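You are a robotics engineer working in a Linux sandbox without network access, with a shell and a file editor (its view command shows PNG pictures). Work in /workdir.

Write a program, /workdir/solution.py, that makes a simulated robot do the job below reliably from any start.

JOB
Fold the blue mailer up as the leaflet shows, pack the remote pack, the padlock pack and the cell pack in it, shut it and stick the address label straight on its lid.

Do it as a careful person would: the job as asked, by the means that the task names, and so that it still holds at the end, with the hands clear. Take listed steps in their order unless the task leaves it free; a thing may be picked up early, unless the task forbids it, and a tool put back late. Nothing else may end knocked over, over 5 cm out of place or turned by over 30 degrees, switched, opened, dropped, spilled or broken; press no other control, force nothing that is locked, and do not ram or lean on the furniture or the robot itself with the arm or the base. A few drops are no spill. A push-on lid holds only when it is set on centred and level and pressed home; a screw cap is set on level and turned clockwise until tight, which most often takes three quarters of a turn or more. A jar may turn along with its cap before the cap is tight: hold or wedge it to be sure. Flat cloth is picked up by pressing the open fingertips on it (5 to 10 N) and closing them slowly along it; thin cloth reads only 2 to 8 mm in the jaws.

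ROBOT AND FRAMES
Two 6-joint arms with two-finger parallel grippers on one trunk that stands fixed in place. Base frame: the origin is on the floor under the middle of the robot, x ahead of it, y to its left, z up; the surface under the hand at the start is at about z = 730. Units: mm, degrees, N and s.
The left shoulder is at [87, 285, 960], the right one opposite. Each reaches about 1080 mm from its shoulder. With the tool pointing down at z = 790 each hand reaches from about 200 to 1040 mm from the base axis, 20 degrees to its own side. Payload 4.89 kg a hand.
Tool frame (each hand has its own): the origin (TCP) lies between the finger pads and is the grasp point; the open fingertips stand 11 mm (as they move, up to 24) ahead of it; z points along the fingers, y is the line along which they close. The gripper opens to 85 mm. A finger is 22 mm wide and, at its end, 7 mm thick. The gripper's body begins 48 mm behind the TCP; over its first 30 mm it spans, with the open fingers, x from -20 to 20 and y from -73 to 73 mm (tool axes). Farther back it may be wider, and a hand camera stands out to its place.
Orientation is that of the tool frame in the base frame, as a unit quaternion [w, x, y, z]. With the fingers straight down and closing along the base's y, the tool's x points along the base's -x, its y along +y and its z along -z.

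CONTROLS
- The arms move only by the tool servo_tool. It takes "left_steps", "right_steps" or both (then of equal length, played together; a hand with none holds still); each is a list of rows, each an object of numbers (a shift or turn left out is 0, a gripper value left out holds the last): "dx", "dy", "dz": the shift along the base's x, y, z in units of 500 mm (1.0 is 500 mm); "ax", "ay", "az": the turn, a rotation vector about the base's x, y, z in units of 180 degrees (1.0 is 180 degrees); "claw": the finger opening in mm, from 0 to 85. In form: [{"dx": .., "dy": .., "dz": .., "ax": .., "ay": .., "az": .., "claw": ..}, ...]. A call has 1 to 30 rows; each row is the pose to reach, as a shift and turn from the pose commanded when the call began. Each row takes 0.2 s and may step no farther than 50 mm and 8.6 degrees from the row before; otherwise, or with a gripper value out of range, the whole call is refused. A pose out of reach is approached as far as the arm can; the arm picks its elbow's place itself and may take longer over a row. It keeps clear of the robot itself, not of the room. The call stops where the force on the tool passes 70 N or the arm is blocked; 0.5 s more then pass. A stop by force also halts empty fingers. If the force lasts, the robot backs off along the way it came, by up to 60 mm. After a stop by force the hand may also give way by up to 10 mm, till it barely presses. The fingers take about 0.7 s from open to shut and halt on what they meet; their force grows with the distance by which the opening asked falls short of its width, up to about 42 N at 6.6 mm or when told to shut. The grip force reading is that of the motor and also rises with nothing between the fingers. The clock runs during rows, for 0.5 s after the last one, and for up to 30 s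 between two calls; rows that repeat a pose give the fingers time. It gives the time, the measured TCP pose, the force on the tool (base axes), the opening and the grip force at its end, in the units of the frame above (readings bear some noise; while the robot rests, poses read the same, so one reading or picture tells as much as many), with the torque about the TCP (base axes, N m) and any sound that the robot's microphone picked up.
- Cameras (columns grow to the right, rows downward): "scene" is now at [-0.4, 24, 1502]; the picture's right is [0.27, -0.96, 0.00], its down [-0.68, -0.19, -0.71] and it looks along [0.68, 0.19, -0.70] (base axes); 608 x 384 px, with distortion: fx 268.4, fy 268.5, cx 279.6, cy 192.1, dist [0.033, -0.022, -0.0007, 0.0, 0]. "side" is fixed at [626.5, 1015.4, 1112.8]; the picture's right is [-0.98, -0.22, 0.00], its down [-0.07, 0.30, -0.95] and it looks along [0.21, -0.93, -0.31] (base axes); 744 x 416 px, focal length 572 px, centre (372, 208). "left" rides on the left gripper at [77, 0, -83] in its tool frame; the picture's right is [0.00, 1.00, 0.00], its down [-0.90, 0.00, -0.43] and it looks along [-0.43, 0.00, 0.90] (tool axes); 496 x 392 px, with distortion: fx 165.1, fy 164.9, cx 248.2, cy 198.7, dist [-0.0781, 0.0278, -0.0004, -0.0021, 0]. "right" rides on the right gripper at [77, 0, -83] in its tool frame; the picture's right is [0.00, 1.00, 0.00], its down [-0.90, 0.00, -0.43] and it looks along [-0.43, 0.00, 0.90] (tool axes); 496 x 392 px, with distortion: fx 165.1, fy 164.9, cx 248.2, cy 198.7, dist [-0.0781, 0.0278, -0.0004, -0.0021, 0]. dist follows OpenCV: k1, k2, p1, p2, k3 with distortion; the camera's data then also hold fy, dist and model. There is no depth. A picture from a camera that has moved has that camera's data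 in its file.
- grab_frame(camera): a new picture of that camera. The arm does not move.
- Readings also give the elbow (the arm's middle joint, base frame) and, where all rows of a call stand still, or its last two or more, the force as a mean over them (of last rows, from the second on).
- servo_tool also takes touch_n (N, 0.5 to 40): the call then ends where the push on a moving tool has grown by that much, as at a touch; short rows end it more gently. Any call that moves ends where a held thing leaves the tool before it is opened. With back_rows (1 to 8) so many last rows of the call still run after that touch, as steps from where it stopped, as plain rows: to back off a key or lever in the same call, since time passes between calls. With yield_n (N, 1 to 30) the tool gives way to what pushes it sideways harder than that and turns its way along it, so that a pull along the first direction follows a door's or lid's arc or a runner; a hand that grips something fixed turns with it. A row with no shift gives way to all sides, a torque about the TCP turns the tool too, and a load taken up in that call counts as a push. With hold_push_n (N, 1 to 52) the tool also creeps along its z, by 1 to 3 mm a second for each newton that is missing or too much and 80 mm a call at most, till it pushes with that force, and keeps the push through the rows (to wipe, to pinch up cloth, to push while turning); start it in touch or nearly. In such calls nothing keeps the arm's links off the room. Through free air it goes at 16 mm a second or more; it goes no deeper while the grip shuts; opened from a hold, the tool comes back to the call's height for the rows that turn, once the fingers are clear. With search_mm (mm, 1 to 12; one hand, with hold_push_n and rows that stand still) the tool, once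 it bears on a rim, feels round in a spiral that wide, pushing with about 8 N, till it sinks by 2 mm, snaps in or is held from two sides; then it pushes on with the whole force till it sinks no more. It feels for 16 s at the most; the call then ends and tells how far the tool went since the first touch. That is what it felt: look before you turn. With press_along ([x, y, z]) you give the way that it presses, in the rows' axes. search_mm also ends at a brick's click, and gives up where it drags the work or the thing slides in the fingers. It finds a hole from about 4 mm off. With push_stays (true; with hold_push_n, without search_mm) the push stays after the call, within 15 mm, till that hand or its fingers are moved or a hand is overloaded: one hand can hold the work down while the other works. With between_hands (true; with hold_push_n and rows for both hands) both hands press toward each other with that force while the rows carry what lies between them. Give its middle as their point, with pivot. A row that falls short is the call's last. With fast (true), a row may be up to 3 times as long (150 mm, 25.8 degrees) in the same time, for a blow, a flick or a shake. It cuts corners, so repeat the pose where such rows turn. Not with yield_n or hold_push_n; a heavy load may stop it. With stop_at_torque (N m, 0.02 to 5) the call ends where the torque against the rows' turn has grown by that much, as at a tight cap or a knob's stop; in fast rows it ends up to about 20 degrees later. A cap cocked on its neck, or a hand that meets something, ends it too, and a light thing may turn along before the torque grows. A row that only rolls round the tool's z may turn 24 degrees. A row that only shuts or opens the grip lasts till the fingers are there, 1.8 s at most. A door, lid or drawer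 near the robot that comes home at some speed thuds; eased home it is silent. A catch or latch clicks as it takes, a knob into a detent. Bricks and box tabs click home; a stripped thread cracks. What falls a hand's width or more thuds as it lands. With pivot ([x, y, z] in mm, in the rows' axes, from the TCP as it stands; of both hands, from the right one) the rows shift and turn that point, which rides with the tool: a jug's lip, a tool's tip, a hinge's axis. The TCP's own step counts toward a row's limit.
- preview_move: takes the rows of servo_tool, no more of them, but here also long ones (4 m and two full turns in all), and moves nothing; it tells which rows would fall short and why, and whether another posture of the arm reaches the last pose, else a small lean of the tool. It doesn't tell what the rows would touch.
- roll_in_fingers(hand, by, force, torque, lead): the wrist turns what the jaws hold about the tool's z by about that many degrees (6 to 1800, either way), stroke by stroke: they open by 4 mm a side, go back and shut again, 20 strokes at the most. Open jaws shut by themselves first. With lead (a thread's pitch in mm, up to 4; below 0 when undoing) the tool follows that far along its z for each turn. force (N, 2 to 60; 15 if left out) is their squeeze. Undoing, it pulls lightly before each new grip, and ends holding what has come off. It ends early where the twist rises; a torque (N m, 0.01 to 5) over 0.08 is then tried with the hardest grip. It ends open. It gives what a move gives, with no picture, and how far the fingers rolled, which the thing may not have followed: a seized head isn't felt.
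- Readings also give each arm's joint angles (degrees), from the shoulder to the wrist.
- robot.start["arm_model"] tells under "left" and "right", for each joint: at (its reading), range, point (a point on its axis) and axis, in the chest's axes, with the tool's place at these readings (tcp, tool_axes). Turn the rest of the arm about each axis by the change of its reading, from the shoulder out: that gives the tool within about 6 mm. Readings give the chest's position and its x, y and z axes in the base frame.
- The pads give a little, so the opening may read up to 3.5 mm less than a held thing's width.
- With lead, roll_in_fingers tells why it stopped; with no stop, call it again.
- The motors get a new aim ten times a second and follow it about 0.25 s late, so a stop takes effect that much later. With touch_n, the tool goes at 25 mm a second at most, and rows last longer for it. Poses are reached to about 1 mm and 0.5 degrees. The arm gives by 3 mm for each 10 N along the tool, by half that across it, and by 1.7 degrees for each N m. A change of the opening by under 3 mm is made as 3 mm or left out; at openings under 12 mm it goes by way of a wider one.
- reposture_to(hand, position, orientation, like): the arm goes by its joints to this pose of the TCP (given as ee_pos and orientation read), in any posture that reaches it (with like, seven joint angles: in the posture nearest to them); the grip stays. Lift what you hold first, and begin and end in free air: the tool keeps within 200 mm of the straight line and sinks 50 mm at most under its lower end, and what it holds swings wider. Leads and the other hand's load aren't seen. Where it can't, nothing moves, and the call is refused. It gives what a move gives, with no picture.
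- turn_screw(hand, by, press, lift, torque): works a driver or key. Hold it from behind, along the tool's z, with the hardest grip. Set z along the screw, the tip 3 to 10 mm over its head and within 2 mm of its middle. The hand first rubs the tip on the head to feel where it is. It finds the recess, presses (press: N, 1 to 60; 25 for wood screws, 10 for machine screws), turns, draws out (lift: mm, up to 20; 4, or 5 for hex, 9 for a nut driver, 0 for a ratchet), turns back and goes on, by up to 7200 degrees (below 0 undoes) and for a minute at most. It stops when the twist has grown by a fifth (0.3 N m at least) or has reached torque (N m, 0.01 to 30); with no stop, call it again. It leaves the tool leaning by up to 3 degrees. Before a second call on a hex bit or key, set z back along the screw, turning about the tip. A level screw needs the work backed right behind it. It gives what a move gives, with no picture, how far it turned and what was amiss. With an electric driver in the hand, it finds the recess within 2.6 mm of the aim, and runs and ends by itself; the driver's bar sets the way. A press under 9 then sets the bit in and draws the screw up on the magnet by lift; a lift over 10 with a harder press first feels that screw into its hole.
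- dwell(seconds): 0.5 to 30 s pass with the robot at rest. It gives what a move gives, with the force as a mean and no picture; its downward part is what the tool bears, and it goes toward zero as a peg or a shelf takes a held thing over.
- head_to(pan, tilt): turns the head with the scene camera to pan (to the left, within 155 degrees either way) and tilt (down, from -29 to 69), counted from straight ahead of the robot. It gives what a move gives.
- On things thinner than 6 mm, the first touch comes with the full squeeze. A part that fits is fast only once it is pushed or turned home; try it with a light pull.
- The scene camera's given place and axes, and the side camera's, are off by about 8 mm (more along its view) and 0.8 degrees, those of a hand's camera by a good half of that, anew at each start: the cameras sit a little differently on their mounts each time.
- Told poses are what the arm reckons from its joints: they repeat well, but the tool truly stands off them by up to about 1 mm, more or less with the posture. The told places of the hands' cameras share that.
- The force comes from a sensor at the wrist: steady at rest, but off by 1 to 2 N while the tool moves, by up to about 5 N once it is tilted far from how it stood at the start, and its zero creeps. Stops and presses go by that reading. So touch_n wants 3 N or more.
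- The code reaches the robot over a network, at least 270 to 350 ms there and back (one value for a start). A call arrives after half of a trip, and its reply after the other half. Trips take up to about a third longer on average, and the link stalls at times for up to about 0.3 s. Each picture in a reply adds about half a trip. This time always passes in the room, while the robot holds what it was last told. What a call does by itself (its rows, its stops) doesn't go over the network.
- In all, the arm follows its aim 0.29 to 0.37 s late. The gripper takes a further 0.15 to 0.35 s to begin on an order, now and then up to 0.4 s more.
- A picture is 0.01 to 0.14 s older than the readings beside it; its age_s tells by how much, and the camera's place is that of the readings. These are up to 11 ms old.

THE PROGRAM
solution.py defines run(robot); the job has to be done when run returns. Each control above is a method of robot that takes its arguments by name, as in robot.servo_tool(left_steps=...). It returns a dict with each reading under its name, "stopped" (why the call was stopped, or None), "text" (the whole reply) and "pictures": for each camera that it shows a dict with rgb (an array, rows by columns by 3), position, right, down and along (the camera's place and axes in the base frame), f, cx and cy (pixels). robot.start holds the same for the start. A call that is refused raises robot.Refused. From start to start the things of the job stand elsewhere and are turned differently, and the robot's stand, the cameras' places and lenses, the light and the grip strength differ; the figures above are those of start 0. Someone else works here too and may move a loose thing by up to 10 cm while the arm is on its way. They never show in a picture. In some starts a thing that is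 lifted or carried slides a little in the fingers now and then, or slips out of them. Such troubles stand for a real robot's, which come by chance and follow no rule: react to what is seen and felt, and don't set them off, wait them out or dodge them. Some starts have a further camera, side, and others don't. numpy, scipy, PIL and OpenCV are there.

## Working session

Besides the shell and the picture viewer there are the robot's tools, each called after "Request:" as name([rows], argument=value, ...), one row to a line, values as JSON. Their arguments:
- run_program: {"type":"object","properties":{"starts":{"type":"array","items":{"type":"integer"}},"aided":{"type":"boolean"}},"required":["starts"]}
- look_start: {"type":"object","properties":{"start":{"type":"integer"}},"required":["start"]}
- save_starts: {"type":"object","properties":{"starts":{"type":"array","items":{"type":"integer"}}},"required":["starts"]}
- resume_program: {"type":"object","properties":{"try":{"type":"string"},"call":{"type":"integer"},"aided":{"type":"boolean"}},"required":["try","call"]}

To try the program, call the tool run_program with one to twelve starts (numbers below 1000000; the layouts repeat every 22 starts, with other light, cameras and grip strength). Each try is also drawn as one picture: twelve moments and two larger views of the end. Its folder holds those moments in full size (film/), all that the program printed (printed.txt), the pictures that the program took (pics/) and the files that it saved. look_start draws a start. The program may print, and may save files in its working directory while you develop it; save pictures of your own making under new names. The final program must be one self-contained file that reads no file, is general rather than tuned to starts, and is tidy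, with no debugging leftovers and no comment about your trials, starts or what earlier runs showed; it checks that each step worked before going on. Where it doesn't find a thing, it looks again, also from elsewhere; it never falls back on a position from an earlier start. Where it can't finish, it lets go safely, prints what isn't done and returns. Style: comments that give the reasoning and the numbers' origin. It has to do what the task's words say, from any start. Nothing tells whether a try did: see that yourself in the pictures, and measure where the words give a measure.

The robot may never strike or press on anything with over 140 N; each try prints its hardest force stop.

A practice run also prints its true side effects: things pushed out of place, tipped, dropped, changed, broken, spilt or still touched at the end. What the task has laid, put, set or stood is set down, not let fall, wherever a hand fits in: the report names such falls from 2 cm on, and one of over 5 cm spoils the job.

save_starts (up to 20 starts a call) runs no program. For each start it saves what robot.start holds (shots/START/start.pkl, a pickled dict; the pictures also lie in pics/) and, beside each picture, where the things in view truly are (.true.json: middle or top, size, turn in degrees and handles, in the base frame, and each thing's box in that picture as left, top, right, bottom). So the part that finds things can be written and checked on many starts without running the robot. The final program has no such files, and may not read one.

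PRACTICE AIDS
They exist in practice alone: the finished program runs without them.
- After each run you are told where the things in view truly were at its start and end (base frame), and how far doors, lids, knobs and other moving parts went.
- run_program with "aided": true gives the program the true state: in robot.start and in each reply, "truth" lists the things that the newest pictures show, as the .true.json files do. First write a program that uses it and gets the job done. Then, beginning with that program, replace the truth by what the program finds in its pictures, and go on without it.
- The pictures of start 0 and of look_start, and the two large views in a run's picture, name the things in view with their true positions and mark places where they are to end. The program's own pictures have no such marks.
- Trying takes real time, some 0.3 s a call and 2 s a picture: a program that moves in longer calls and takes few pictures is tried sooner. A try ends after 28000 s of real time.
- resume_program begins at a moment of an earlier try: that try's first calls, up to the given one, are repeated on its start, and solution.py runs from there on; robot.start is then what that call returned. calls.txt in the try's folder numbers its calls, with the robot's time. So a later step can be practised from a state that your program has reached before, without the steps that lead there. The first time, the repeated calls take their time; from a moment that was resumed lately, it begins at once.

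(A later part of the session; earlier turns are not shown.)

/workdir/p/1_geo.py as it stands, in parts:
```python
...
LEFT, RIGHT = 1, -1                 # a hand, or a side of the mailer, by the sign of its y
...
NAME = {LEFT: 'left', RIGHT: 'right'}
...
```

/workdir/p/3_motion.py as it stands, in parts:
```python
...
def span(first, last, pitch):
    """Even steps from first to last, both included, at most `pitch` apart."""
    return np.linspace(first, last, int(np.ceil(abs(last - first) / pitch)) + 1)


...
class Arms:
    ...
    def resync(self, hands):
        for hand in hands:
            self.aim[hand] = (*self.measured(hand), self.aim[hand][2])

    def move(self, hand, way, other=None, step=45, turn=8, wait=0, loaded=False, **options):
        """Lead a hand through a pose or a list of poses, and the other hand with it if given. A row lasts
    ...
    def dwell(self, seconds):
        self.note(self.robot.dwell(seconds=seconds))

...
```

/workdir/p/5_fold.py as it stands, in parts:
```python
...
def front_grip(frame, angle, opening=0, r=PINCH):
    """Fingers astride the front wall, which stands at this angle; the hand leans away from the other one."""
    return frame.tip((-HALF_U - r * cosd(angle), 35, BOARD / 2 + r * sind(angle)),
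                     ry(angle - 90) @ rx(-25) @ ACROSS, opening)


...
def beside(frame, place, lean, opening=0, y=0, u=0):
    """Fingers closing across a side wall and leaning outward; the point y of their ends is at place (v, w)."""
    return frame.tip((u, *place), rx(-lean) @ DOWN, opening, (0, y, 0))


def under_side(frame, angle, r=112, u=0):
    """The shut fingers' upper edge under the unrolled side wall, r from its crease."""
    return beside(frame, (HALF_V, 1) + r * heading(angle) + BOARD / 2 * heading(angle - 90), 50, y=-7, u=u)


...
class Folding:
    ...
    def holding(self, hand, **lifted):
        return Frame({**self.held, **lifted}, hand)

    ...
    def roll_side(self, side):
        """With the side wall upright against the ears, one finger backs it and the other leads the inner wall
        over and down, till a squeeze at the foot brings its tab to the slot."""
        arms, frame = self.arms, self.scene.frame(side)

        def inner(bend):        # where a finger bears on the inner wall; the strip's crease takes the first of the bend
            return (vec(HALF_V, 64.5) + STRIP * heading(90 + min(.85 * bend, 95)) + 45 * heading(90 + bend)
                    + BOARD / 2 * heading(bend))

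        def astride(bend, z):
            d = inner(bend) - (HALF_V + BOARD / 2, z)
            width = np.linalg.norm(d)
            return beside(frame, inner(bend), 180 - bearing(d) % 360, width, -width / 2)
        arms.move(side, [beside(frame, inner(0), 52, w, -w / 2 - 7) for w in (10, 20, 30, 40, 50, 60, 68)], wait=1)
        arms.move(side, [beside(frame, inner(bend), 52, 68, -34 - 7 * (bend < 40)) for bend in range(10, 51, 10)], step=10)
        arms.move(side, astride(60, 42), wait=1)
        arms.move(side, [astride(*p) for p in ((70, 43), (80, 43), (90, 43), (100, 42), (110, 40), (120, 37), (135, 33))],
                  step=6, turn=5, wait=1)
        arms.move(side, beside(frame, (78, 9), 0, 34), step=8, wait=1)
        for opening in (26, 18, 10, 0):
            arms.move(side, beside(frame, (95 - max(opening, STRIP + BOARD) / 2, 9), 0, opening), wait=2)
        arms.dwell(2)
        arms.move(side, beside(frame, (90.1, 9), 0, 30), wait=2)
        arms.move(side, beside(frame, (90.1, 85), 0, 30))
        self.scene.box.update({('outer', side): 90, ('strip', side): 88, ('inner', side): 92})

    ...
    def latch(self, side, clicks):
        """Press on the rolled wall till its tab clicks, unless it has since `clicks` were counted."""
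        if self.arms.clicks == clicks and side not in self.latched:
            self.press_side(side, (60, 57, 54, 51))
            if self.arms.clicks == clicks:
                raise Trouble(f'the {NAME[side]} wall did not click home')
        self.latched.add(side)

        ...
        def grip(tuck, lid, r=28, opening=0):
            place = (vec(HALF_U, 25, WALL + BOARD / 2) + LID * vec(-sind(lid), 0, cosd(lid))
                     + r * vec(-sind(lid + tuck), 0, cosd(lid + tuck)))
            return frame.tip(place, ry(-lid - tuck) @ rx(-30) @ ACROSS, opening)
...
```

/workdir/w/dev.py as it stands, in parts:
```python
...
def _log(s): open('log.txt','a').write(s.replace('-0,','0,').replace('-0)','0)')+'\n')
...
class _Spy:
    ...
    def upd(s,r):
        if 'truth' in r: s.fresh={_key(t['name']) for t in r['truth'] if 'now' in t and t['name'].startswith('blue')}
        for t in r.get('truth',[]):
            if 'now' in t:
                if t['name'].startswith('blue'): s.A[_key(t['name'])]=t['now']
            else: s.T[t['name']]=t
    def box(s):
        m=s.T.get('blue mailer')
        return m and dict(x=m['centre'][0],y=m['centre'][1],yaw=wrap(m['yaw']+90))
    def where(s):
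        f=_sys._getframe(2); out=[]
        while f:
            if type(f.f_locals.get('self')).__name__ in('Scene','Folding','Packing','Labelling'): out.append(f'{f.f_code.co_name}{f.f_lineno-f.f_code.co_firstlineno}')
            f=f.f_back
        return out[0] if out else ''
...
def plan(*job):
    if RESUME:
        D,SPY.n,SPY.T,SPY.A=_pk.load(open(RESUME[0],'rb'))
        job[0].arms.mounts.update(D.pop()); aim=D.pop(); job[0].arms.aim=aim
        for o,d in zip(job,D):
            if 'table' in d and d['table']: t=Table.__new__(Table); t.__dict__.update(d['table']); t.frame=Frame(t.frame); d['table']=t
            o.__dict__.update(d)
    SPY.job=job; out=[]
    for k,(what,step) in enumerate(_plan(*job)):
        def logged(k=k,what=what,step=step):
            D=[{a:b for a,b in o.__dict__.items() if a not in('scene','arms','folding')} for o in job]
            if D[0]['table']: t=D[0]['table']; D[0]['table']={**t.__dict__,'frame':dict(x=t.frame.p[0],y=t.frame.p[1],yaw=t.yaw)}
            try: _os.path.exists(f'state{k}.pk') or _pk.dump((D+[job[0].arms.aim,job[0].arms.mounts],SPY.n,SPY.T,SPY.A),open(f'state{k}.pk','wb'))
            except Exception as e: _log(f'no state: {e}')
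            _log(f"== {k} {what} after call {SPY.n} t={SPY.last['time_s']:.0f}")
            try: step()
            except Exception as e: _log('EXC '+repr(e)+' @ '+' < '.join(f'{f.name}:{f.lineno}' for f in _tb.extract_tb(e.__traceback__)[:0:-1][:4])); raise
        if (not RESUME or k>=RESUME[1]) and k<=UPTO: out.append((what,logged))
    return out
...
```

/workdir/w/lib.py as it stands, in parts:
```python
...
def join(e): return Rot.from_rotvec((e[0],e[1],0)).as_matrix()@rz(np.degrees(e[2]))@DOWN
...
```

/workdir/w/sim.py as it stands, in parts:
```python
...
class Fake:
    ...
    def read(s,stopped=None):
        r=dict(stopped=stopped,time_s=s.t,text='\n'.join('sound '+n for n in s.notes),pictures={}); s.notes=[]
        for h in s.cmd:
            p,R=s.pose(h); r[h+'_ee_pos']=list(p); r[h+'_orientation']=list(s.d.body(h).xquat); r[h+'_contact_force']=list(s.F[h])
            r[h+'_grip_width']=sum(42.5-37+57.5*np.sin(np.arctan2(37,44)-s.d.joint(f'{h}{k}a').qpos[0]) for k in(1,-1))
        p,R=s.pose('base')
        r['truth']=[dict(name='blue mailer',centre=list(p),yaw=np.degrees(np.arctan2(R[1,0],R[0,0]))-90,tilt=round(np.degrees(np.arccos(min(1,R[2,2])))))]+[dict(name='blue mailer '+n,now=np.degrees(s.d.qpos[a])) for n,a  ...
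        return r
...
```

```bash
cd /workdir; cat p/6_pack.py p/7_label.py; cat w/vt.py w/fl
```

```text
# ---------------------------------------------------------------- packing

# Across the mailer, where each pack is set down and where it is then pushed to. The fingers' links keep the
# hand from the side walls; the outer packs end within 76 mm of the middle, which leaves room for the wings.
BERTHS = {'remote pack': (28, 50), 'padlock pack': (-28, -53), 'cell pack': (-3, -3)}
LOW, HIGH = 26, 78      # a carried pack's foot: over the other packs, over the mailer's rim
TILT = 12               # the hand leans this far toward the robot, to clear the raised lid

# Where the right hand passes lower than a pack's top while it folds (u0, u1, v0, v1)
LANES = ((-42, 20, -320, -220), (-30, 100, -258, -100), (100, 195, -275, -100))


def overhead(pose):
    """The pose raised over the tall things, and drawn in, as a stretched arm has no height to spare."""
    p, R, opening = pose
    rise = max(0, TABLE + 150 - p[2])
    return p + rise * np.r_[-R[:2, 2], 1], R, opening


class Grasp:
    """A way to hold a pack: the hand is turned against its length by a multiple of 90 degrees and tilted
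    about the closing line, which keeps the pads flat on its sides. With a skew, the hand comes down turned
    by that much more, and the shutting fingers turn the light pack square to them."""

    def __init__(self, name, hand, turn, tilt, skew=0):
        self.name, self.hand, self.turn, self.tilt, self.skew = name, hand, turn, tilt, skew
        self.width = PACKS[name][0].size[turn % 180 == 0]
        self.span = (self.width + 22 * sind(abs(skew))) / cosd(skew)    # what the 22 mm wide fingers have to pass
        self.open, self.shut = min(self.span + 14, 85), self.width - 2.5    # the lightest grip that the jaws have

    def pose(self, state, opening, lift=0, back=0):
        """With the fingers' lowest corner 4 mm over the pack's foot; `back` withdraws along the fingers."""
        return Frame(state).tip((0, 0, 4 + 11 * sind(self.tilt) + lift), rz(self.turn) @ ry(-self.tilt) @ DOWN, opening,
                                (0, 0, back))

    def squared(self, state):
        return {**state, 'yaw': state['yaw'] + self.skew}

    def suits(self, state):
        """Whether the jaws open wide enough, and the camera stays more or less on the robot's side."""
        return self.span < 78 and abs(wrap(state['yaw'] + self.turn + self.skew)) <= 110

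    def facing(self, state):
        """A pack lies the same when turned half round: the one of the two states that turns the hand less."""
        return {**state, 'yaw': wrap(state['yaw'] + self.turn, 180) - self.turn}

    def approach(self, state):
        return [self.pose(state, self.open, 25, 45), self.pose(state, self.open, 25), self.pose(state, self.open)]


class Packing:
    """Moving the packs out of the blank's way, and later into the mailer."""

    def __init__(self, scene, folding):
        self.scene, self.arms, self.folding = scene, scene.arms, folding
        self.taken = None       # the cells that the folding will need
        self.folded = False

    # ---- planning

    def choose_home(self):
        """Pick the work place: the front wall over the table's edge, the middle far enough out for the left elbow,
        and, of the places that both hands reach, the one where the blank meets the least."""
        scene, table = self.scene, self.scene.table
        options = []
        for y in (215, 200, 230, 185, 245):
            home = table.frame.state(max(75, 690 - table.edge), y - table.frame.p[1])
            swept = np.any([table.under(MAILER, state, 8) for state in sliding(scene.box, home, 8)], axis=0)
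            options.append((np.sum(swept & table.tall) // 30, len(options), home, swept))
        for _, _, scene.home, swept in sorted(options, key=lambda option: option[:2]):
            frame, name = Frame(scene.home), next(iter(PACKS))
            grasp = Grasp(name, RIGHT, 0, TILT)
            if (self.arms.reaches(RIGHT, [grasp.pose(frame.state(5, BERTHS[name][0]), grasp.shut, HIGH)])
                    and self.arms.reaches(LEFT, [fork(frame, -134, z, 50) for z in (90, 20)])):
                break
        u, v, _ = np.moveaxis(frame.local(table.cells), -1, 0)
        self.taken = np.any([swept] + [(u0 < u) & (u < u1) & (v0 < v) & (v < v1) for u0, u1, v0, v1 in LANES], axis=0)

    def others(self, name, margin):
        table = self.scene.table
        return np.any([table.under(PACKS[other][0], state, margin) for other, state in self.scene.packs.items()
                       if other != name] + [np.zeros_like(table.tall)], axis=0)

    def clear(self, name, poses, box):
        """Whether a hand going through these poses misses the other packs, the tall things and, if its state is
        given, the folded mailer with its raised lid."""
        table = self.scene.table
        poses = poses[:1] + [pose for a, b in zip(poses, poses[1:]) for pose in between(a, b, rows_needed(a, b, 15, 8))]
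        points = np.vstack([hand_points(pose) for pose in poses])
        height = points[:, 2] - TABLE
        tall = cv2.dilate(np.uint8(table.tall), disc(1)) > 0
        hit = table.over(self.others(name, 2), points) & (height < 21) | table.over(tall, points) & (height < 80)
        if box:
            u, v, w = Frame(box).local(points).T
            hit |= (abs(u) < 60) & (abs(v) < 102) & (w < 72) | (abs(u - 56) < 16) & (abs(v) < 145) & (w < 230)
        return not hit.any()

    def route(self, grasp, state, box):
        """The poses that carry a pack low from where it lies to the mailer's right side, round the lid."""
        frame = Frame(box)
        u, v, _ = frame.local(placed(state)[1])
        stops = [frame.state(min(u, 190), -235), frame.state(20, -225)] if u > 60 else []
        return [grasp.pose(s, grasp.shut, LOW) for s in [state] + [grasp.facing(s) for s in stops + [frame.state(5, -165)]]]

    def packing_grasp(self, name, state, box):
        """The grasp that takes a pack from here straight into the mailer, if there is one."""
        for turn in sorted((0, 180), key=lambda turn: abs(wrap(state['yaw'] + turn))):
            grasp = Grasp(name, RIGHT, turn, TILT)
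            if (grasp.suits(state) and self.clear(name, grasp.approach(state) + self.route(grasp, state, box), box)
                    and self.arms.reaches(RIGHT, grasp.approach(state))):
                return grasp
        return None

    def any_grasps(self, name, state):
        """All grasps that work here, the easiest first. A steeper tilt reaches farther."""
        for skews, tilts in (((0,), (TILT, 25, 35)), ((-20, 20), (TILT, 25, 35)), ((0, -20, 20), (44,))):
            for tilt, turn, hand, skew in product(tilts, (0, 180, 90, -90), (RIGHT, LEFT), skews):
                grasp = Grasp(name, hand, turn, tilt, skew)
                way = grasp.approach(grasp.squared(state))
                if (grasp.suits(state) and self.clear(name, way, self.folded and self.scene.box)
                        and self.arms.reaches(hand, [overhead(way[0])] + way)):
                    yield grasp

    def free_places(self, name):
        """States in which the pack would lie clear of everything, with room for fingers. Those along the
        table's edge come first: they are bare and within easy reach."""
        table, (length, width, _) = self.scene.table, PACKS[name][0].size
        blocked = self.taken | table.tall | self.others(name, 20)
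        blocked[:4] = True      # the table's edge
        leads = cv2.morphologyEx(np.uint8(table.low), cv2.MORPH_CLOSE, disc(30 / table.CELL))
        way = table.u[:, None] + .3 * np.linalg.norm(table.cells - placed(self.scene.packs[name])[1], axis=2)

        def covered(mask, size):
            return cv2.boxFilter(np.float32(mask), -1, tuple(int(s / table.CELL) | 1 for s in size), normalize=False)
        cost = np.array([np.where(covered(blocked, (length + 4, width + 4)[::k]) > .5, np.inf,
                                  way + 2 * covered(leads, (length + 10, width + 34)[::k])) for k in (-1, 1)])
        for _ in range(25):
            k, i, j = np.unravel_index(np.argmin(cost), cost.shape)
            if np.isinf(cost[k, i, j]):
                return
            cost[k, max(i - 8, 0):i + 9, max(j - 8, 0):j + 9] = np.inf
            yield table.frame.state(table.u[i], table.v[j], 90 * k)

    def plan_parking(self, name):
        """A grasp, a carrying height and a place from which the pack can go straight into the mailer."""
        scene, state = self.scene, self.scene.packs[name]
        box = self.folded and scene.box
        for grasp in self.any_grasps(name, state):
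            for place, lift in product(map(grasp.facing, self.free_places(name)), (LOW, HIGH + 10)):
                way = [grasp.pose(s, grasp.shut, lift) for s in (grasp.squared(state), place)]
                if (self.clear(name, way + grasp.approach(place)[::-1], box)
                        and self.packing_grasp(name, place, box or scene.home)
                        and self.arms.reaches(grasp.hand, way + grasp.approach(place))):
                    return grasp, lift, place
        raise Trouble(f'there is no way to move the {name} aside')

    # ---- handling

    def seen_from_above(self, grasp):
        """Hover over a pack and measure it again. Returns whether it lay where it was thought to."""
        scene, name, hand = self.scene, grasp.name, grasp.hand
        before = scene.packs[name]
        hover = grasp.approach(grasp.squared(before))[0]
        # Glare may hide a pack from one side, so there are other sides to look from.
        others = [ROOM.tip((before['x'] - 30, before['y'], 130), ry(-20) @ rz(turn) @ DOWN, 85) for turn in (0, 70, -70)]
        for pose in [hover] + others:
            if pose is hover or self.arms.reaches(hand, [pose]):
                self.travel(hand, pose)
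                view = self.arms.view(hand)
                state, sure = max((scene.table.locate(*PACKS[name], [view], before, radius) for radius in (24, 120)),
                                  key=lambda t: t[1])
                if sure > .55:
                    scene.packs[name] = {**state, 'yaw': before['yaw'] + wrap(state['yaw'] - before['yaw'], 180)}
                    if pose is not hover:
                        self.travel(hand, hover)
                    return apart(scene.packs[name], before) < 12
        self.travel(hand, REST[hand])
        scene.find_pack(name)
        return False

    def travel(self, hand, pose):
        """Go over everything on the table, and round the raised lid, to a pose."""
        here = self.arms.aim[hand]
        way = [overhead(here), overhead(pose), pose]
        if self.folded and hand == RIGHT and max(self.scene.frame().local(p[0])[0] for p in (here, pose)) > 40:
            way.insert(1, self.scene.frame().tip((40, -260, 150), ry(-TILT) @ DOWN, pose[2]))
        self.arms.move(hand, way)

    def pick(self, grasp, lift=LOW):
        arms, state = self.arms, grasp.squared(self.scene.packs[grasp.name])
        first, *way = grasp.approach(state)
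        arms.move(grasp.hand, first, wait=1)
        if arms.move(grasp.hand, way, step=5, touch_n=6):
            raise Trouble(f'the fingers came down on something beside the {grasp.name}')
        arms.move(grasp.hand, grasp.pose(state, grasp.shut), wait=3)
        self.carry(grasp, [grasp.pose(state, grasp.shut, lift)])

    def holds(self, grasp):
        """Empty jaws reach the opening asked; a pack stops them about 2 mm short of it."""
        return self.arms.width(grasp.hand) > grasp.shut + .8

    def carry(self, grasp, way):
        self.arms.move(grasp.hand, way, step=25, loaded=True)
        if not self.holds(grasp):
            raise Trouble(f'the {grasp.name} is not in the {NAME[grasp.hand]} hand')

    def set_down(self, grasp, state):
        """Lower till the pack stands, and let go. Returns whether it got all the way down."""
        arms = self.arms
        arms.move(grasp.hand, grasp.pose(state, grasp.shut, -2), step=4, touch_n=4, loaded=True)
        if arms.tip(grasp.hand)[2] > Frame(state).p[2] + 4 + 11 * sind(grasp.tilt) + 10:
            return False
        arms.grip(grasp.hand, grasp.width + 7, wait=3)
        arms.move(grasp.hand, grasp.pose(state, grasp.width + 7, 30), step=12)
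        return True

    def park(self, name):
        scene = self.scene
        grasp, lift, place = self.plan_parking(name)
        self.travel(-grasp.hand, REST[-grasp.hand])
        if not self.seen_from_above(grasp):
            return
        self.pick(grasp, lift)
        self.carry(grasp, [grasp.pose(place, grasp.shut, z) for z in (lift, 12)])
        if not self.set_down(grasp, place):
            raise Trouble(f'the {name} came down on something')
        scene.packs[name] = place

    def make_room(self):
        """Park each pack that lies in the blank's way, or that could not be fetched once the lid is up."""
        scene = self.scene
        if not scene.home:
            self.choose_home()
        for _ in range(8):
            awkward = [name for name, state in scene.packs.items()
                       if (scene.table.under(PACKS[name][0], state) & self.taken).sum() > 12
                       or not self.packing_grasp(name, state, scene.home)]
            if not awkward:
                break
            self.park(min(awkward, key=lambda name: scene.packs[name]['x']))
        else:
            raise Trouble('the packs could not be cleared out of the way')
        for hand in NAME:
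            self.travel(hand, REST[hand])

    def seen_inside(self, name, expected):
        """The state of a pack in the mailer, from straight above it."""
        frame = self.scene.frame()
        view = self.scene.view_from(RIGHT, frame.tip((5, frame.local(placed(expected)[1])[1] / 2 - 15, 110),
                                                     rx(8) @ ry(-TILT) @ DOWN, 85))
        state, sure = self.scene.table.locate(*PACKS[name], [view], expected, 24)
        if sure < .3:
            raise Trouble(f'the {name} does not show in the mailer')
        return state

    def stow(self, name):
        arms, scene = self.arms, self.scene
        self.folded = True
        for _ in range(5):
            self.folding.bring_home()
            grasp = self.packing_grasp(name, scene.packs[name], scene.box)
            if not grasp:
                self.park(name)
            elif self.seen_from_above(grasp):
                break
        else:
            raise Trouble(f'the {name} could not be taken')
        self.pick(grasp)
        self.carry(grasp, self.route(grasp, scene.packs[name], scene.box)[1:])
        scene.look(LEFT)
        frame, (first, last) = scene.frame(), BERTHS[name]
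        gate, berth = ({**grasp.facing(frame.state(5, v)), 'z': BOARD} for v in (-165, first))
        self.carry(grasp, [grasp.pose(s, grasp.shut, HIGH - BOARD) for s in (gate, berth)])
        if not self.set_down(grasp, berth):
            raise Trouble(f'the {name} caught on the way into the mailer')
        del scene.packs[name]
        arms.move(RIGHT, grasp.pose(berth, grasp.width + 7, 80))
        state = self.seen_inside(name, berth)
        if last != first:
            u, v, _ = frame.local(placed(state)[1])
            reach = np.sign(last - first) * (grasp.width / 2 + 7)

            def finger(v, z):
                return frame.tip((np.clip(u, -5, 8), v, z), ry(-TILT) @ DOWN, 0)
            start = v - reach - 7 * np.sign(reach)
            arms.move(RIGHT, [finger(start, 90), finger(start, 40)], wait=3)
            arms.move(RIGHT, finger(start, 10), step=10)
            arms.move(RIGHT, finger(last - reach, 10), step=5, wait=1)
            arms.move(RIGHT, [finger(last - 1.3 * reach, 10), finger(last - 1.3 * reach, 90)])
            self.seen_inside(name, {**frame.state(u, last), 'z': BOARD})
        arms.move(RIGHT, frame.tip((5, -170, 130), ry(-TILT) @ DOWN, 85))


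# ---------------------------------------------------------------- labelling

DEPTH = 8       # how far the label's near edge goes in between the fingers
PITCH = 35      # their slope while they hold it; any flatter and their links would meet the lid
TOP = WALL + BOARD      # the shut lid's upper face


class Labelling:
    """The leaflet's step 8: the label goes in the middle of the lid, its long side across."""

    def __init__(self, scene):
        self.scene, self.arms = scene, scene.arms

    @staticmethod
    def grip(frame, u, z, opening, y=0):
        return frame.tip((u, 0, z), ry(PITCH - 90) @ ACROSS, opening, (0, y, 0))

    def find(self):
        """The label's state on its feeder, from a search of the table and a close look."""
        scene = self.scene
        for place in ((780, 450, 260), (720, 540, 280), (800, 330, 300)):
            view = scene.view_from(LEFT, ROOM.tip(place, ry(-15) @ DOWN, 85))
            state, sure = scene.table.find(LABEL, 'white', [view], FEEDER)
            for _ in range(3 * (sure > .4)):
                view = scene.view_from(LEFT, Frame(state).tip((-30, 0, 64), ry(-20) @ DOWN, 85))
                before, (state, sure) = state, scene.table.locate(LABEL, 'white', [view], state, 100)
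                if sure < .5:
                    break
                if apart(state, before) < 20:
                    return state
        raise Trouble('the address label was not found')

    def take(self):
        """Pinch the middle of the long edge that overhangs the feeder, and peel the label off upward."""
        arms, frame, u = self.arms, Frame(self.find()), DEPTH - LABEL.size[0] / 2
        arms.move(LEFT, [self.grip(frame, *p, 30) for p in ((-70, 54), (-55, 16), (-40, 4))])
        arms.move(LEFT, self.grip(frame, u, .5, 30), step=10, wait=1)
        arms.move(LEFT, self.grip(frame, u, .5, 0), wait=4)
        arms.move(LEFT, [self.grip(frame, u, z, 0) for z in (8, 24, 54)], step=6, loaded=True)

    def stick(self):
        arms, scene = self.arms, self.scene
        arms.move(LEFT, REST[LEFT])
        self.take()
        scene.look(RIGHT)
        half, free = LABEL.size[0] / 2, LABEL.size[0] - DEPTH
        u, z = half - free * cosd(PITCH), TOP + free * sind(PITCH)      # the fingers' ends when the far edge touches
        frame = scene.frame()
        arms.move(LEFT, [self.grip(frame, u, z + 45, 0), self.grip(frame, u, z + 15, 0)], step=20, loaded=True)
        scene.view_from(RIGHT, scene.frame(RIGHT).tip((10, 30, TOP + 90), rx(-15) @ ACROSS, 85))
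        scene.view_from(RIGHT, scene.frame(RIGHT).tip((40, 70, TOP + 80), rx(-30) @ ry(-5) @ DOWN, 85))
        arms.move(LEFT, self.grip(frame, u, z, 0), step=5, wait=1, loaded=True)
        arms.view(LEFT)
        arms.move(LEFT, [self.grip(frame, u - 2, TOP + 13, 0), self.grip(frame, u - 4, TOP + 8, 0)], step=3, wait=1)
        arms.view(LEFT)

        def press(u, v, z):
            return frame.tip((u, v, TOP + z), rx(25) @ ry(10) @ rz(90) @ DOWN, 0, (-11, 0, 0))
        arms.move(RIGHT, [press(16, -60, 50), press(16, -10, 25), press(16, -10, 8)], wait=2)
        arms.move(RIGHT, press(16, -10, 8), wait=5, hold_push_n=4, push_stays=True)
        arms.view(LEFT)
        arms.move(LEFT, self.grip(frame, u - 4, TOP + 8, 14, -7), wait=4)
        arms.view(LEFT)
        arms.move(LEFT, [self.grip(frame, u - back, TOP + 8, 14, -7) for back in (12, 20, 44)], step=4)
        arms.view(LEFT)
        arms.move(LEFT, [self.grip(frame, u - 50, TOP + 60, 14), standby(frame)])
        arms.move(RIGHT, [press(16, -10, 30)])
        scene.view_from(RIGHT, frame.tip((-10, -10, TOP + 70), ry(-TILT) @ DOWN, 85))
        for u, v in ((0, 0), (10, -30), (-10, -30), (-10, 30), (10, 30)):
            def dab(z):
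                return frame.tip((u, v, TOP + z), ry(-5) @ rx(10) @ DOWN, 0)
            arms.move(RIGHT, [dab(20), dab(6)], wait=1)
            arms.move(RIGHT, dab(6), wait=5, hold_push_n=7)
            arms.move(RIGHT, dab(20))
        scene.view_from(RIGHT, frame.tip((-10, -10, TOP + 70), ry(-TILT) @ DOWN, 85))
        scene.look(RIGHT)
import sys,json,glob,time; import numpy as np,cv2
np.set_printoptions(precision=2,suppress=True,linewidth=200)
for f in sorted(glob.glob('/workdir/p/[0-9]*.py')): exec(open(f).read())
def pic(f):
    c=json.load(open(f.replace('.png','.json'))); c['rgb']=cv2.imread(f)[:,:,::-1].copy(); return c
def truth(n):
    T={}
    for f in glob.glob(f'/workdir/shots/{n%22}/pics/*.true.json'):
        d=json.load(open(f)); d=d if isinstance(d,list) else d['things']
        for t in d: T[t['name']]=t
    return T
def overlay(view,things,k=2):
    im=cv2.resize(np.uint8(view.rgb)[:,:,::-1],None,fx=k,fy=k,interpolation=cv2.INTER_CUBIC)
    for shape,state in things:
        i,xy,n=view.silhouette(shape.faces(state))
        for p in xy: cv2.circle(im,(int((p[0]+.5)*k),int((p[1]+.5)*k)),1,(0,0,255),-1)
    return im
def sheet(I,cols,f='/workdir/w/m.jpg'):
    h=max(i.shape[0] for i in I); w=max(i.shape[1] for i in I)
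    I=[cv2.copyMakeBorder(i,0,h-i.shape[0],0,w-i.shape[1],0) for i in I]; I=I+[I[0]*0]*(-len(I)%cols)
    cv2.imwrite(f,np.vstack([np.hstack(I[i:i+cols]) for i in range(0,len(I),cols)]))
fs=lambda s:' '.join(f'{k if isinstance(k,str) else k[0]+"LR"[k[1]<0]}={v:.1f}' for k,v in s.items())
import pickle
def survey(n):
    V,T=pickle.load(open(f'/workdir/runs/030_start{n}/views.pk','rb')); M={'left':np.zeros(6),'right':np.zeros(6)}
    return [(t,View(c,p,M[c])) for t,c,p in V],T,M
SV=(3,7,10,11,14,17,19,21)

def crop(v,shape,st,k=4,r=45):
    c=v.project(placed(st)[1]+(0,0,8)); im=overlay(v,[(shape,st)],k); return cv2.getRectSubPix(im,(2*r*k,int(1.5*r*k)),tuple(map(float,(c+.5)*k)))

def pics(run):
    calls=[int(l.split()[0]) for l in open(f'/workdir/runs/{run}/calls.txt') if 'grab_frame' in l]
    F=sorted(f for f in glob.glob(f'/workdir/runs/{run}/pics/*.png') if not f.split('/')[-1].startswith('000'))
    return dict(zip(calls[::-1],F[::-1]))
def looks(run):
    P=pics(run); out={}
    for f in sorted(glob.glob(f'/workdir/runs/{run}/look*.pk')):
        n=int(f[-6:-3]); state,cam,mount,loose,tr=pickle.load(open(f,'rb')); out[n]=(View(cam,pic(P[n]),mount),state,loose,tr)
    return out
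def boxcrop(v,st,k=3,w=210,h=170,things=None):
    xy=v.project(v.rim_points(MAILER.faces(st))); c=(xy.min(0)+xy.max(0))/2
    return cv2.getRectSubPix(overlay(v,things if things is not None else [(MAILER,st)],k),(w*k,h*k),tuple(map(float,(c+.5)*k)))
def table_of(run):
    D,n,T,A=pickle.load(open(f'/workdir/runs/{run}/state1.pk','rb')); t=D[0]['table']; tb=Table.__new__(Table); tb.__dict__.update(t); tb.frame=Frame(t['frame']); return tb
def sees(run):
    P=pics(run); out={}
    for f in sorted(glob.glob(f'/workdir/runs/{run}/see*.pk')):
        n=int(f[-6:-3]); name,state,cam,mount,radius,tr=pickle.load(open(f,'rb')); out[n]=(name,View(cam,pic(P[n]),mount),state,radius,tr)
    return out
#!/bin/bash
sed -E 's/ [LR][IOT]=(89|90|91)//g; s/ [LR][bf]E=(88|89|90|91)//g; s/ [bf]=(89|90|91) / /g; s/ [bf]=(89|90|91) / /g; s/[LR](outer|inner|front)wall~[LR]pad:[0-9]+//g; s/the force on the tool changed.*asked[^M]*/touch /' | cut -c1-220
```

```bash
cd /workdir; sed -n '/== 3 /,$p' runs/033_start8/log.txt | w/fl | head -62
```

```text
== 3 fold the right side after call 101 t=205
#102 view_from1 R(15,-190,215)w85
  look#103 0.93 err(0.6,-0.2,0.0) front=48/48? back=74/77? Ro=1/0?
#104 take_front3 L(-80,34,33)w30
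#105 take_front4 L(-79,34,32)w3
#106 turn_front1 L(-52,34,44)w3 front=89 back=76
#107 view_from1 R(15,-191,215)w85
  look#108 0.75 err(-0.0,-0.2,0.0) back=72/76
#109 fold_ear10 R(-84,-124,32)w0
#110 fold_ear11 R(-38,-60,32)w0 Rfe=172
#111 fold_ear13 R(-16,-160,57)w0 Rfe=92
#112 fold_ear10 R(85,-128,12)w0
#113 fold_ear11 R(41,-56,17)w0 back=69 Rbe=172
#114 fold_ear13 R(15,-160,45)w0 Rbe=90
#115 view_from1 R(14,-191,215)w85
  look#116 0.80 err(-0.2,-0.9,0.1) back=65/69
#117 lift_side6 L(-84,37,61)w3 R(-15,-249,21)w0 front=33 M(-2,0,26,0,11)
#118 lift_side7 R(-15,-208,21)w0 Ro=2
#119 lift_side8 L(-53,34,44)w3 R(-15,-207,22)w0 front=89 Ro=13 Rs=8 Ri=7 M(0,1,2,0,0)
#120 lift_side9 R(0,-99,108)w0 Ro=83
#121 fold_right17 R(0,-231,65)w0 Ro=39 Rs=1 Ri=1
#122 view_from1 R(15,-189,215)w85
  look#123 0.77 err(-0.3,0.8,0.3) back=67/70 Ro=40/39?
#124 right_back7 FL(-1,-1,6) R(135,-104,74)w0
#125 right_back8 FL(-2,0,4) R(53,-104,113)w0 back=93 Rw=4 lid=2
#126 right_back9 R(75,-200,111)w0 back=82 Rw=2
#127 fold_right26 R(-1,-202,36)w0 M(-1,-2,2,0,0)
#128 fold_right27 R(0,-99,108)w0 Ro=87 Rs=4
#129 roll_side13 R(0,-120,84)w68
#130 roll_side14 R(1,-77,73)w68 Ro=90 Rs=35 Ri=13
#131 roll_side15 R(0,-72,68)w68 Rs=45
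#132 roll_side16 R(0,-74,35)w42 STOP:in row 14 : the held thing left the tool Rs=69 Ri=64
#133 roll_side16 R(0,-75,33)w40 Ri=66
#134 roll_side18 R(0,-78,10)w34 Rs=73 Ri=83
#135 roll_side20 R(0,-83,8)w24 Ri=93
#136 roll_side20 R(0,-86,9)w18 Rfe=89 Ri=100
#137 roll_side20 R(0,-91,9)w9 Rs=69 Ri=111
#138 roll_side20 R(0,-91,9)w9
#139 roll_side21
#140 roll_side22 R(0,-91,9)w30 Rs=66 Ri=103
#141 roll_side23 R(0,-91,85)w30 Rbe=87 Ro=52 Rs=41 lid=0 Ri=65
#142 press_side4 R(1,-88,72)w0 Rs=43 Ri=71
#143 press_side6 R(0,-87,67)w0 FR(-4,2,15) Rbe=90 Ri=74
#144 press_side6 R(0,-87,67)w0 FR(-3,2,19)
#145 press_side6 R(0,-87,67)w0 FR(-4,3,24) Rbe=92
#146 press_side6 R(0,-86,66)w0 FR(-5,3,29) Rbe=94 Ri=76
#147 press_side9 R(0,-89,89)w0 Rbe=90 Rs=41 Ri=65
EXC Trouble('the right wall did not click home') @ latch:1129 < fold_right:1113
#148 let_go14 L(-53,34,44)w23 front=52 M(25,-1,3,0,2)
#149 let_go14 L(-53,63,108)w23 front=49 back=79 M(25,-1,1,-1,0)
#150 let_go14 L(-54,190,147)w23
#151 let_go14 L(-72,262,260)w85
#152 let_go14 R(0,-89,90)w20
#153 let_go14 R(0,-89,160)w20
#154 let_go14 R(-1,-200,160)w20
#155 let_go14 R(-117,-668,260)w85
== 3 fold the right side after call 155 t=331
#156 view_from1 R(15,-190,215)w85
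  look#157 0.38 err(-18.0,3.4,-0.3) front=68/49? back=66/79 Ro=47/50
  look#157b 0.85 err(-0.1,1.6,-0.1) front=49/49? back=75/79 Ro=48/50
#158 take_front3 L(-79,35,33)w30 M(0,-2,1,0,0)
#159 take_front4 L(-79,35,33)w3
```

```bash
cd /workdir; sed -n '/== 2 /,/== 3 /p' runs/033_start8/log.txt | w/fl | tail -32; sed -n '/== 3 /,/== 4 /p' runs/032_start0/log.txt | w/fl | tail -36
```

```text
#71 fork_front5 L(-89,35,4)w50 M(-1,0,2,0,0)
#72 fork_front6 L(-89,35,3)w18 M(1,0,4,0,1)
#73 fork_front7 L(-89,35,21)w4 front=22
#74 taken5 L(-70,28,21)w3 FL(-3,-1,4) M(20,-4,3,1,1)
#75 swing_bottom13 R(141,-62,17)w0 M(0,0,2,0,1)
#76 swing_bottom14 R(140,-62,11)w0 FR(-3,1,6)
#77 swing_bottom15 L(92,34,144)w3 FL(-3,-4,4) FR(0,2,4) front=6 back=100 M(67,0,54,-1,102)
#78 swing_bottom16 L(-47,34,109)w3 FR(-3,2,5) front=11 back=40 lid=3 M(16,0,39,0,43)
#79 swing_bottom17 R(121,-194,99)w0
#80 swing_bottom18 L(-89,35,21)w3 front=23 M(2,1,3,0,1)
#81 view_from1 R(15,-191,215)w85
  look#82 0.74 err(0.4,0.2,0.1) back=38/42 lid=4/3?
#83 overbend_back8 R(168,-104,59)w0 lid=0 M(0,0,2,0,1)
#84 overbend_back9 R(52,-68,55)w0 back=101
#85 overbend_back10 FL(-4,1,2) R(23,-69,44)w0 back=132
#86 overbend_back12 FL(-5,1,2) R(22,-69,43)w0 back=134
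#87 overbend_back12 FL(-5,1,1) R(20,-69,42)w0 front=25
#88 overbend_back12 FL(-5,1,1) R(19,-69,41)w0 back=137 Rbe=-3 M(-2,-1,2,0,0)
#89 overbend_back12 FL(-5,1,1) R(17,-69,40)w0 Rbe=-5
#90 overbend_back12 FL(-6,1,1) R(16,-69,39)w0 FR(4,0,4) back=140 Rbe=-7
#91 overbend_back12 FL(-6,1,1) R(15,-69,38)w0 FR(4,1,5) Rbe=-10
#92 overbend_back15 FL(-6,1,1) FR(3,0,4) back=142 Rbe=-13
#93 overbend_back16 R(85,-175,47)w0 Rbe=-1 M(0,0,2,0,1)
#94 view_from1 R(15,-190,215)w85 back=82
  look#95 0.88 err(-0.4,-0.6,-0.1) back=79/82 lid=5/1
#96 turn_front1 L(-47,34,46)w3 FL(-1,0,5) front=97 back=78
#97 turn_front1 L(-78,35,37)w3 FL(-3,1,7) front=53
#98 leave_front2 L(-78,34,35)w30 front=48
#99 leave_front3 L(13,189,216)w85
#100 view_from1 R(15,-190,216)w85
  look#101 0.92 err(0.7,-0.5,0.0) front=48/48? back=74/77?
== 3 fold the right side after call 101 t=205
== 3 raise the front wall after call 145 t=273
#146 turn_front1 L(-46,36,46)w3 front=97 back=79
#147 turn_front1 L(-77,36,38)w3 FL(0,-2,8) front=53 M(2,2,1,0,0)
#148 leave_front2 L(-77,36,35)w30 front=48
#149 leave_front3 L(14,191,215)w85
#150 view_from1 R(16,-190,215)w85
  look#151 0.92 err(-0.5,-0.0,-0.0) front=48/48 back=76/78
== 4 fold the right side after call 151 t=287
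```

```bash
cd /workdir
python - <<'E'
s=open('w/dev.py').read()
s=s.replace("    SPY.job=job; out=[]\n","""    SPY.job=job; out=[]
    if globals().get('CUSTOM'):
        SPY.n=globals().get('CALL',SPY.n); SPY.upd(SPY.start); job[0].arms.resync(NAME)
        def custom():
            try: CUSTOM(*job)
            except Exception as e: _log('EXC '+repr(e)+' @ '+' < '.join(f'{f.name}:{f.lineno}' for f in _tb.extract_tb(e.__traceback__)[:0:-1][:4]))
            job[0].let_go=lambda:None
        return [('custom',custom)]
""")
s=s.replace("        f=_sys._getframe(2); out=[]\n","        f=_sys._getframe(2); out=[]\n")
open('w/dev.py','w').write(s)
s=open('p/5_fold.py').read()
s=s.replace("""        arms.dwell(2)
        arms.move(side, beside(frame, (90.1, 9), 0, 30), wait=2)
""","""        arms.dwell(1)
        clicks = arms.clicks
        for z in (6, 3, 0, -3):
            if arms.clicks == clicks:
                arms.move(side, beside(frame, (90.2, z), 0), step=3, wait=2)
        arms.resync([side])
        arms.grip(side, 30)
        arms.move(side, beside(frame, (90.1, 9), 0, 30), wait=2)
""")
open('p/5_fold.py','w').write(s)
E
cat > w/x.py <<'E'
RESUME=('/workdir/runs/033_start8/state3.pk',3); CALL=127
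def CUSTOM(scene,folding,packing,labelling):
    arms=scene.arms
    scene.box.update(SPY.box()); scene.box['front']=90; folding.held=dict(scene.home)
    arms.aim[LEFT]=front_grip(folding.holding(LEFT),90); arms.aim[RIGHT]=(*arms.aim[RIGHT][:2],0)
    arms.resync(NAME)
    frame=scene.frame(RIGHT); clicks=arms.clicks
    arms.move(RIGHT, [under_side(frame, a) for a in span(30, 90, 5)], step=12, wait=1)
    folding.roll_side(RIGHT)
    if SPY.A['outer',RIGHT]>80: folding.latch(RIGHT,clicks)
E
w/build dev "$(cat w/x.py)"; sed -n 126,129p runs/033_start8/calls.txt | cut -c1-150; ls runs/033_start8 | head -30
```

```text
126 266.1 s servo_tool
127 267.9 s servo_tool
128 271.9 s servo_tool
129 274.7 s servo_tool
calls.txt
film
film.png
log.txt
look060.pk
look070.pk
look082.pk
look095.pk
look101.pk
look103.pk
look108.pk
look116.pk
look123.pk
look157.pk
look196.pk
pics
printed.txt
see029.pk
see045.pk
solution.py
state0.pk
state1.pk
state2.pk
state3.pk
```

Request:
resume_program(try="033_start8", call=127, aided=true)

```text
start 8: the program ran to its end; ended at 307 s after 19 calls; force stops 0; side effects: order box front is still touched; order box right inner is still touched; picture: runs/034_start8/film.png
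truly, at the start (base frame, mm): blue mailer middle [745.0, 193.0, 731.0], turned -78.0 degrees; remote pack middle [668.0, -13.0, 739.0], turned -169.0 degrees; blue mailer inside top [749.0, 193.0, 733.0], turned -78.0 degrees; padlock pack middle [923.0, -51.0, 738.0], turned -127.0 degrees; cell pack middle [787.0, -80.0, 738.0], turned 26.0 degrees; address label middle [851.0, 433.0, 806.0], turned -94.0 degrees; blue mailer left front ear middle [643.0, 286.0, 731.0], turned to -0.0 degrees (shut 90.0, open 0.0); blue mailer left wall top middle [713.0, 349.0, 731.0], turned to -0.0 degrees (shut 90.0, open 0.0); blue mailer left outer wall middle [720.0, 315.0, 731.0], turned to -0.0 degrees (shut 90.0, open 0.0); blue mailer left inner wall middle [706.0, 382.0, 731.0], turned to -0.0 degrees (shut 90.0, open 0.0); blue mailer front wall middle [664.0, 176.0, 731.0], turned to 0.0 degrees (shut 90.0, open 0.0); blue mailer left back ear middle [802.0, 319.0, 731.0], turned to 0.0 degrees (shut 90.0, open 0.0); green lead middle [727.0, -170.0, 734.0]; black lead middle [726.0, -275.0, 734.0]; blue mailer back wall middle [827.0, 209.0, 731.0], turned to -0.0 degrees (shut 90.0, open 0.0); blue mailer right front ear middle [688.0, 66.0, 731.0], turned to -0.0 degrees (shut 90.0, open 0.0)
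truly, at the end (base frame, mm): blue mailer middle [693.0, 218.0, 732.0], turned -90.0 degrees; remote pack middle [633.0, -225.0, 739.0], turned -180.0 degrees; blue mailer inside top [697.0, 218.0, 733.0], turned -90.0 degrees; padlock pack middle [923.0, -51.0, 738.0], turned -127.0 degrees; cell pack middle [629.0, -133.0, 738.0], turned 0.0 degrees; address label middle [851.0, 433.0, 806.0], turned -94.0 degrees; blue mailer right inner wall middle [693.0, 127.0, 799.0], turned to 68.5 degrees (shut 90.0, open 0.0); blue mailer right wall top middle [693.0, 96.0, 791.0], turned to 41.0 degrees (shut 90.0, open 0.0); blue mailer front wall middle [641.0, 218.0, 763.0], turned to 89.2 degrees (shut 90.0, open 0.0); blue mailer right outer wall middle [693.0, 110.0, 760.0], turned to 61.7 degrees (shut 90.0, open 0.0); blue mailer right back ear middle [727.0, 127.0, 765.0], turned to 87.0 degrees (shut 90.0, open 0.0); blue mailer right front ear middle [664.0, 128.0, 762.0], turned to 89.4 degrees (shut 90.0, open 0.0); blue mailer right lid wing middle [761.0, 113.0, 844.0], turned to 1.4 degrees (shut 90.0, open 0.0); blue mailer left front ear middle [641.0, 330.0, 762.0], turned to 0.0 degrees (shut 90.0, open 0.0); blue mailer left outer wall middle [693.0, 343.0, 732.0], turned to 0.4 degrees (shut 90.0, open 0.0); blue mailer lid middle [762.0, 218.0, 843.0], turned to 0.6 degrees (shut 90.0, open 0.0)
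truly, parts that move: blue mailer left front ear turns from 90 (shut) to 0 (open) degrees: -0 at the start, -0 to -0 on the way, 0 at the end; blue mailer left wall top turns from 90 (shut) to 0 (open) degrees: -0 at the start, -0 to 0.7 on the way, 0.7 at the end; blue mailer left outer wall turns from 90 (shut) to 0 (open) degrees: -0 at the start, -0 to 0.8 on the way, 0.4 at the end; blue mailer left inner wall turns from 90 (shut) to 0 (open) degrees: -0 at the start, -0 to -0 on the way, -0 at the end; blue mailer front wall turns from 90 (shut) to 0 (open) degrees: 0 at the start, 0 to 96.6 on the way, 89.2 at the end; blue mailer left back ear turns from 90 (shut) to 0 (open) degrees: 0 at the start, -1.2 to 0 on the way, -1.2 at the end; blue mailer back wall turns from 90 (shut) to 0 (open) degrees: -0 at the start, -0 to 142.4 on the way, 81.2 at the end; blue mailer right front ear turns from 90 (shut) to 0 (open) degrees: -0 at the start, -0 to 172 on the way, 89.4 at the end
The mailer is folded, packed, shut and labelled.
```

```bash
cd /workdir; cat runs/034_start8/log.txt | w/fl
```

```text
#128  R(0,-100,108)w0 front=89 back=81 Rfe=92 Rbe=90 Ro=85 Rs=4 Ri=3 M(0,1,2,0,0) rem(-60,-442,9,-90,0) pad(230,-268,8,-37,0) cell(-64,-350,8,-90,0) lab(158,216,76,-4,0)
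#129 roll_side13 R(0,-121,85)w68
#130 roll_side14 FL(-1,0,4) R(0,-77,74)w68 Ro=90 Rs=33 Ri=13
#131 roll_side15 R(0,-73,69)w68 Rs=43
#132 roll_side16 R(-1,-74,35)w41 STOP:in row 14 : the held thing left the tool Rs=70 Ri=66
#133 roll_side16 R(0,-74,34)w41
#134 roll_side18 R(0,-78,10)w34 Ri=86
#135 roll_side20 R(0,-82,9)w26 Ri=94
#136 roll_side20 R(0,-86,10)w18 Rfe=89 Ri=101
#137 roll_side20 R(0,-90,9)w10 Ri=111
#138 roll_side20 R(0,-90,9)w9
#139 roll_side21
#140 roll_side25 R(0,-90,9)w9 FR(-4,2,5)
#141 roll_side25 R(0,-90,9)w9 FR(-4,1,12)
#142 roll_side25 R(1,-89,9)w9 FR(-6,0,17)
#143 roll_side25 R(1,-89,9)w9 FR(-5,-1,21)
#144 roll_side27 R(1,-89,9)w30 Rs=64 Ri=105
#145 roll_side28 R(0,-90,2)w30 FR(0,1,10) Rs=69
#146 roll_side29 R(0,-91,73)w30 Rbe=87 Ro=62 Rs=41 Ri=68
== end call 146 t=307
```

```bash
cd /workdir; for r in 032_start0 033_start1 033_start5 033_start14 033_start13 033_start10; do echo $r; grep -E "right_back9|roll_side|press_side|click" runs/$r/log.txt | head -22 | w/fl | sed -E 's/^#[0-9]+ //; s/STOP.*tool//; s/roll_side/r/; s/press_side/p/; s/ F[L]\([^)]*\)//; s/ M\([^)]*\)//; s/R\([^)]*\)w/w/' | tr '\n' ';' | cut -c1-700; echo; done
```

```text
032_start0
right_back9 w0 back=83 Rw=2;r13 w68 Ri=3;r14 w68 Ro=90 Rs=35 Ri=13;r15 w68 Rs=44;r16 w41  Rs=87 Ri=45;r16 w41;r18 w34 Rs=90 Ri=66;r20 w26 Ri=74;r20 w19 Rs=77 Rfe=89 Ri=93;r20 w9 Rs=74 Ri=106;r20 w9;r21;r22 w30 Ri=104;r23 w30;p4 w0;p6 w0 FR(-2,-2,10) |heard: click Rs=80 Ri=99;p9 w0;right_back9 w0 Rw=1;p4 w0 FR(0,-4,2);p6 w0 FR(-1,-6,10);p9 w0;r13 L(0,120,84)w68;

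033_start1
right_back9 w0 back=83 lid=1 Rw=2;r13 w68 Ri=3;r14 w68 FR(1,-4,0) Ri=13 Ro=90 Rs=35;r15 w68 Rs=44;r16 w42 Ri=52 Rs=81;r18 w33  Ri=72 Rs=85;r18 w33;r20 w25 Ri=77 Rs=87;r20 w19 Ri=94 Rfe=89 Rs=76;r20 w10 Ri=108 Rs=72;r20 w9;r21;r22 w30 Ri=106;r23 w30;p4 w0;p6 w0 FR(-2,-2,10) Ri=101 Rs=78;p6 w0 FR(-3,-2,15) |heard: click Rs=80;p9 w0 Ri=98;right_back9 w0 lid=1 Rw=1;p4 w0 FR(1,-4,3);p6 w0 FR(-2,-5,14);p9 w0;

033_start5
right_back9 w0 back=83 Rw=2;r13 w68 Ri=3;r14 w68 FR(3,-4,-1) Ri=13 Ro=90 Rs=35;r15 w68 Rs=45;r16 w40  Ri=49 Rs=85 lid=1;r16 w40;r18 w33  Ri=68 Rs=89;r18 w32;r20 w26 Ri=75;r20 w18  Rfe=90 Ri=108 Rs=70;r20 w18;r20 w10;r20 w10;r21;r22 w30 Rs=72;r23 w30;p4 w0 Ri=106;p6 w0 FR(-4,-2,12) Ri=100 Rs=79;p6 w0 FR(-4,-1,16) |heard: click Ri=98 Rs=81;p9 w0;right_back9 w0 lid=1 Rw=1;p4 w0 FR(0,-4,3);

033_start14
right_back9 w0 back=82 lid=1 Rw=2;r13 w68 Ri=3;r14 w69 Ro=90 Rs=34 Ri=13;r15 w69 Rs=44;r16 w41  Rs=78 Ri=56;r16 w41;r18 w34 Rs=82 Ri=74;r20 w26 Ri=81;r20 w18 Rs=75 Rfe=89 Ri=97;r20 w11  Rs=69 Ri=109;r20 w10;r20 w9;r21;r22 w30;r23 w30;p4 w0;p6 w0 FR(-4,-1,12) Rs=76 Ri=103;p6 w0 FR(-4,0,16) Rs=79 Ri=100;p6 w0 FR(-5,0,20) |heard: click Rs=82 Ri=97;p9 w0;right_back9 w0 lid=1 Rw=1;p4 w0;

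033_start13
right_back9 w0 back=81 Rw=2;r13 w68;r14 w68 Ro=90 Rs=36 Ri=13;r15 w68 Rs=45;r16 w41  Rs=63 Ri=71;r16 w41;r18 w34 FR(1,0,4) Ri=92;r20 w26 Ri=100;r20 w17 Ri=109;r20 w10 Ri=116;r20 w9;r21;r22 w30 Rs=57 Ri=111;r23 w30 Rbe=87 Ro=52 Rs=36 lid=0 Ri=69;p4 w0 Rs=38 Ri=76;p6 w0 FR(-2,2,16) Rbe=92 Ri=79;p6 w0 FR(-4,2,20);p6 w0 FR(-5,3,25) Rbe=95;p6 w0 FR(-6,3,30) Rbe=98;p9 w0 Rbe=90 Rs=36 Ri=69;EXC Trouble('the right wall did not click home') @ latch:1129 < fold_right:1113;right_back9 w0 back=80 lid=1;

033_start10
right_back9 w0 back=81 Rw=2;r13 w68 Ri=3;r14 w68 Ri=13 Rs=35 Ro=90;r15 w68 Rs=45;r16 w42  Ri=65 Rs=69 lid=1;r16 w41;r18 w34 Ri=84 Rs=71;r20 w26 Ri=93;r20 w17 Ri=102;r20 w9 Ri=111 Rs=69;r20 w9;r21;r22 w30 Ri=104 Rs=64;r23 w30 Ri=65 Rs=40 Ro=52 Rbe=87;p4 w0 Ri=71 Rs=43;p6 w0 FR(-4,1,15) Ri=74 Rbe=91;p6 w0 FR(-5,1,19);p6 w0 FR(-6,2,25) Rbe=94;p6 w0 FR(-7,3,29) Rbe=97;p9 w0 Ri=65 Rs=40 Rbe=90;EXC Trouble('the right wall did not click home') @ latch:1129 < fold_right:1113;right_back9 w0 back=80 lid=1;
```

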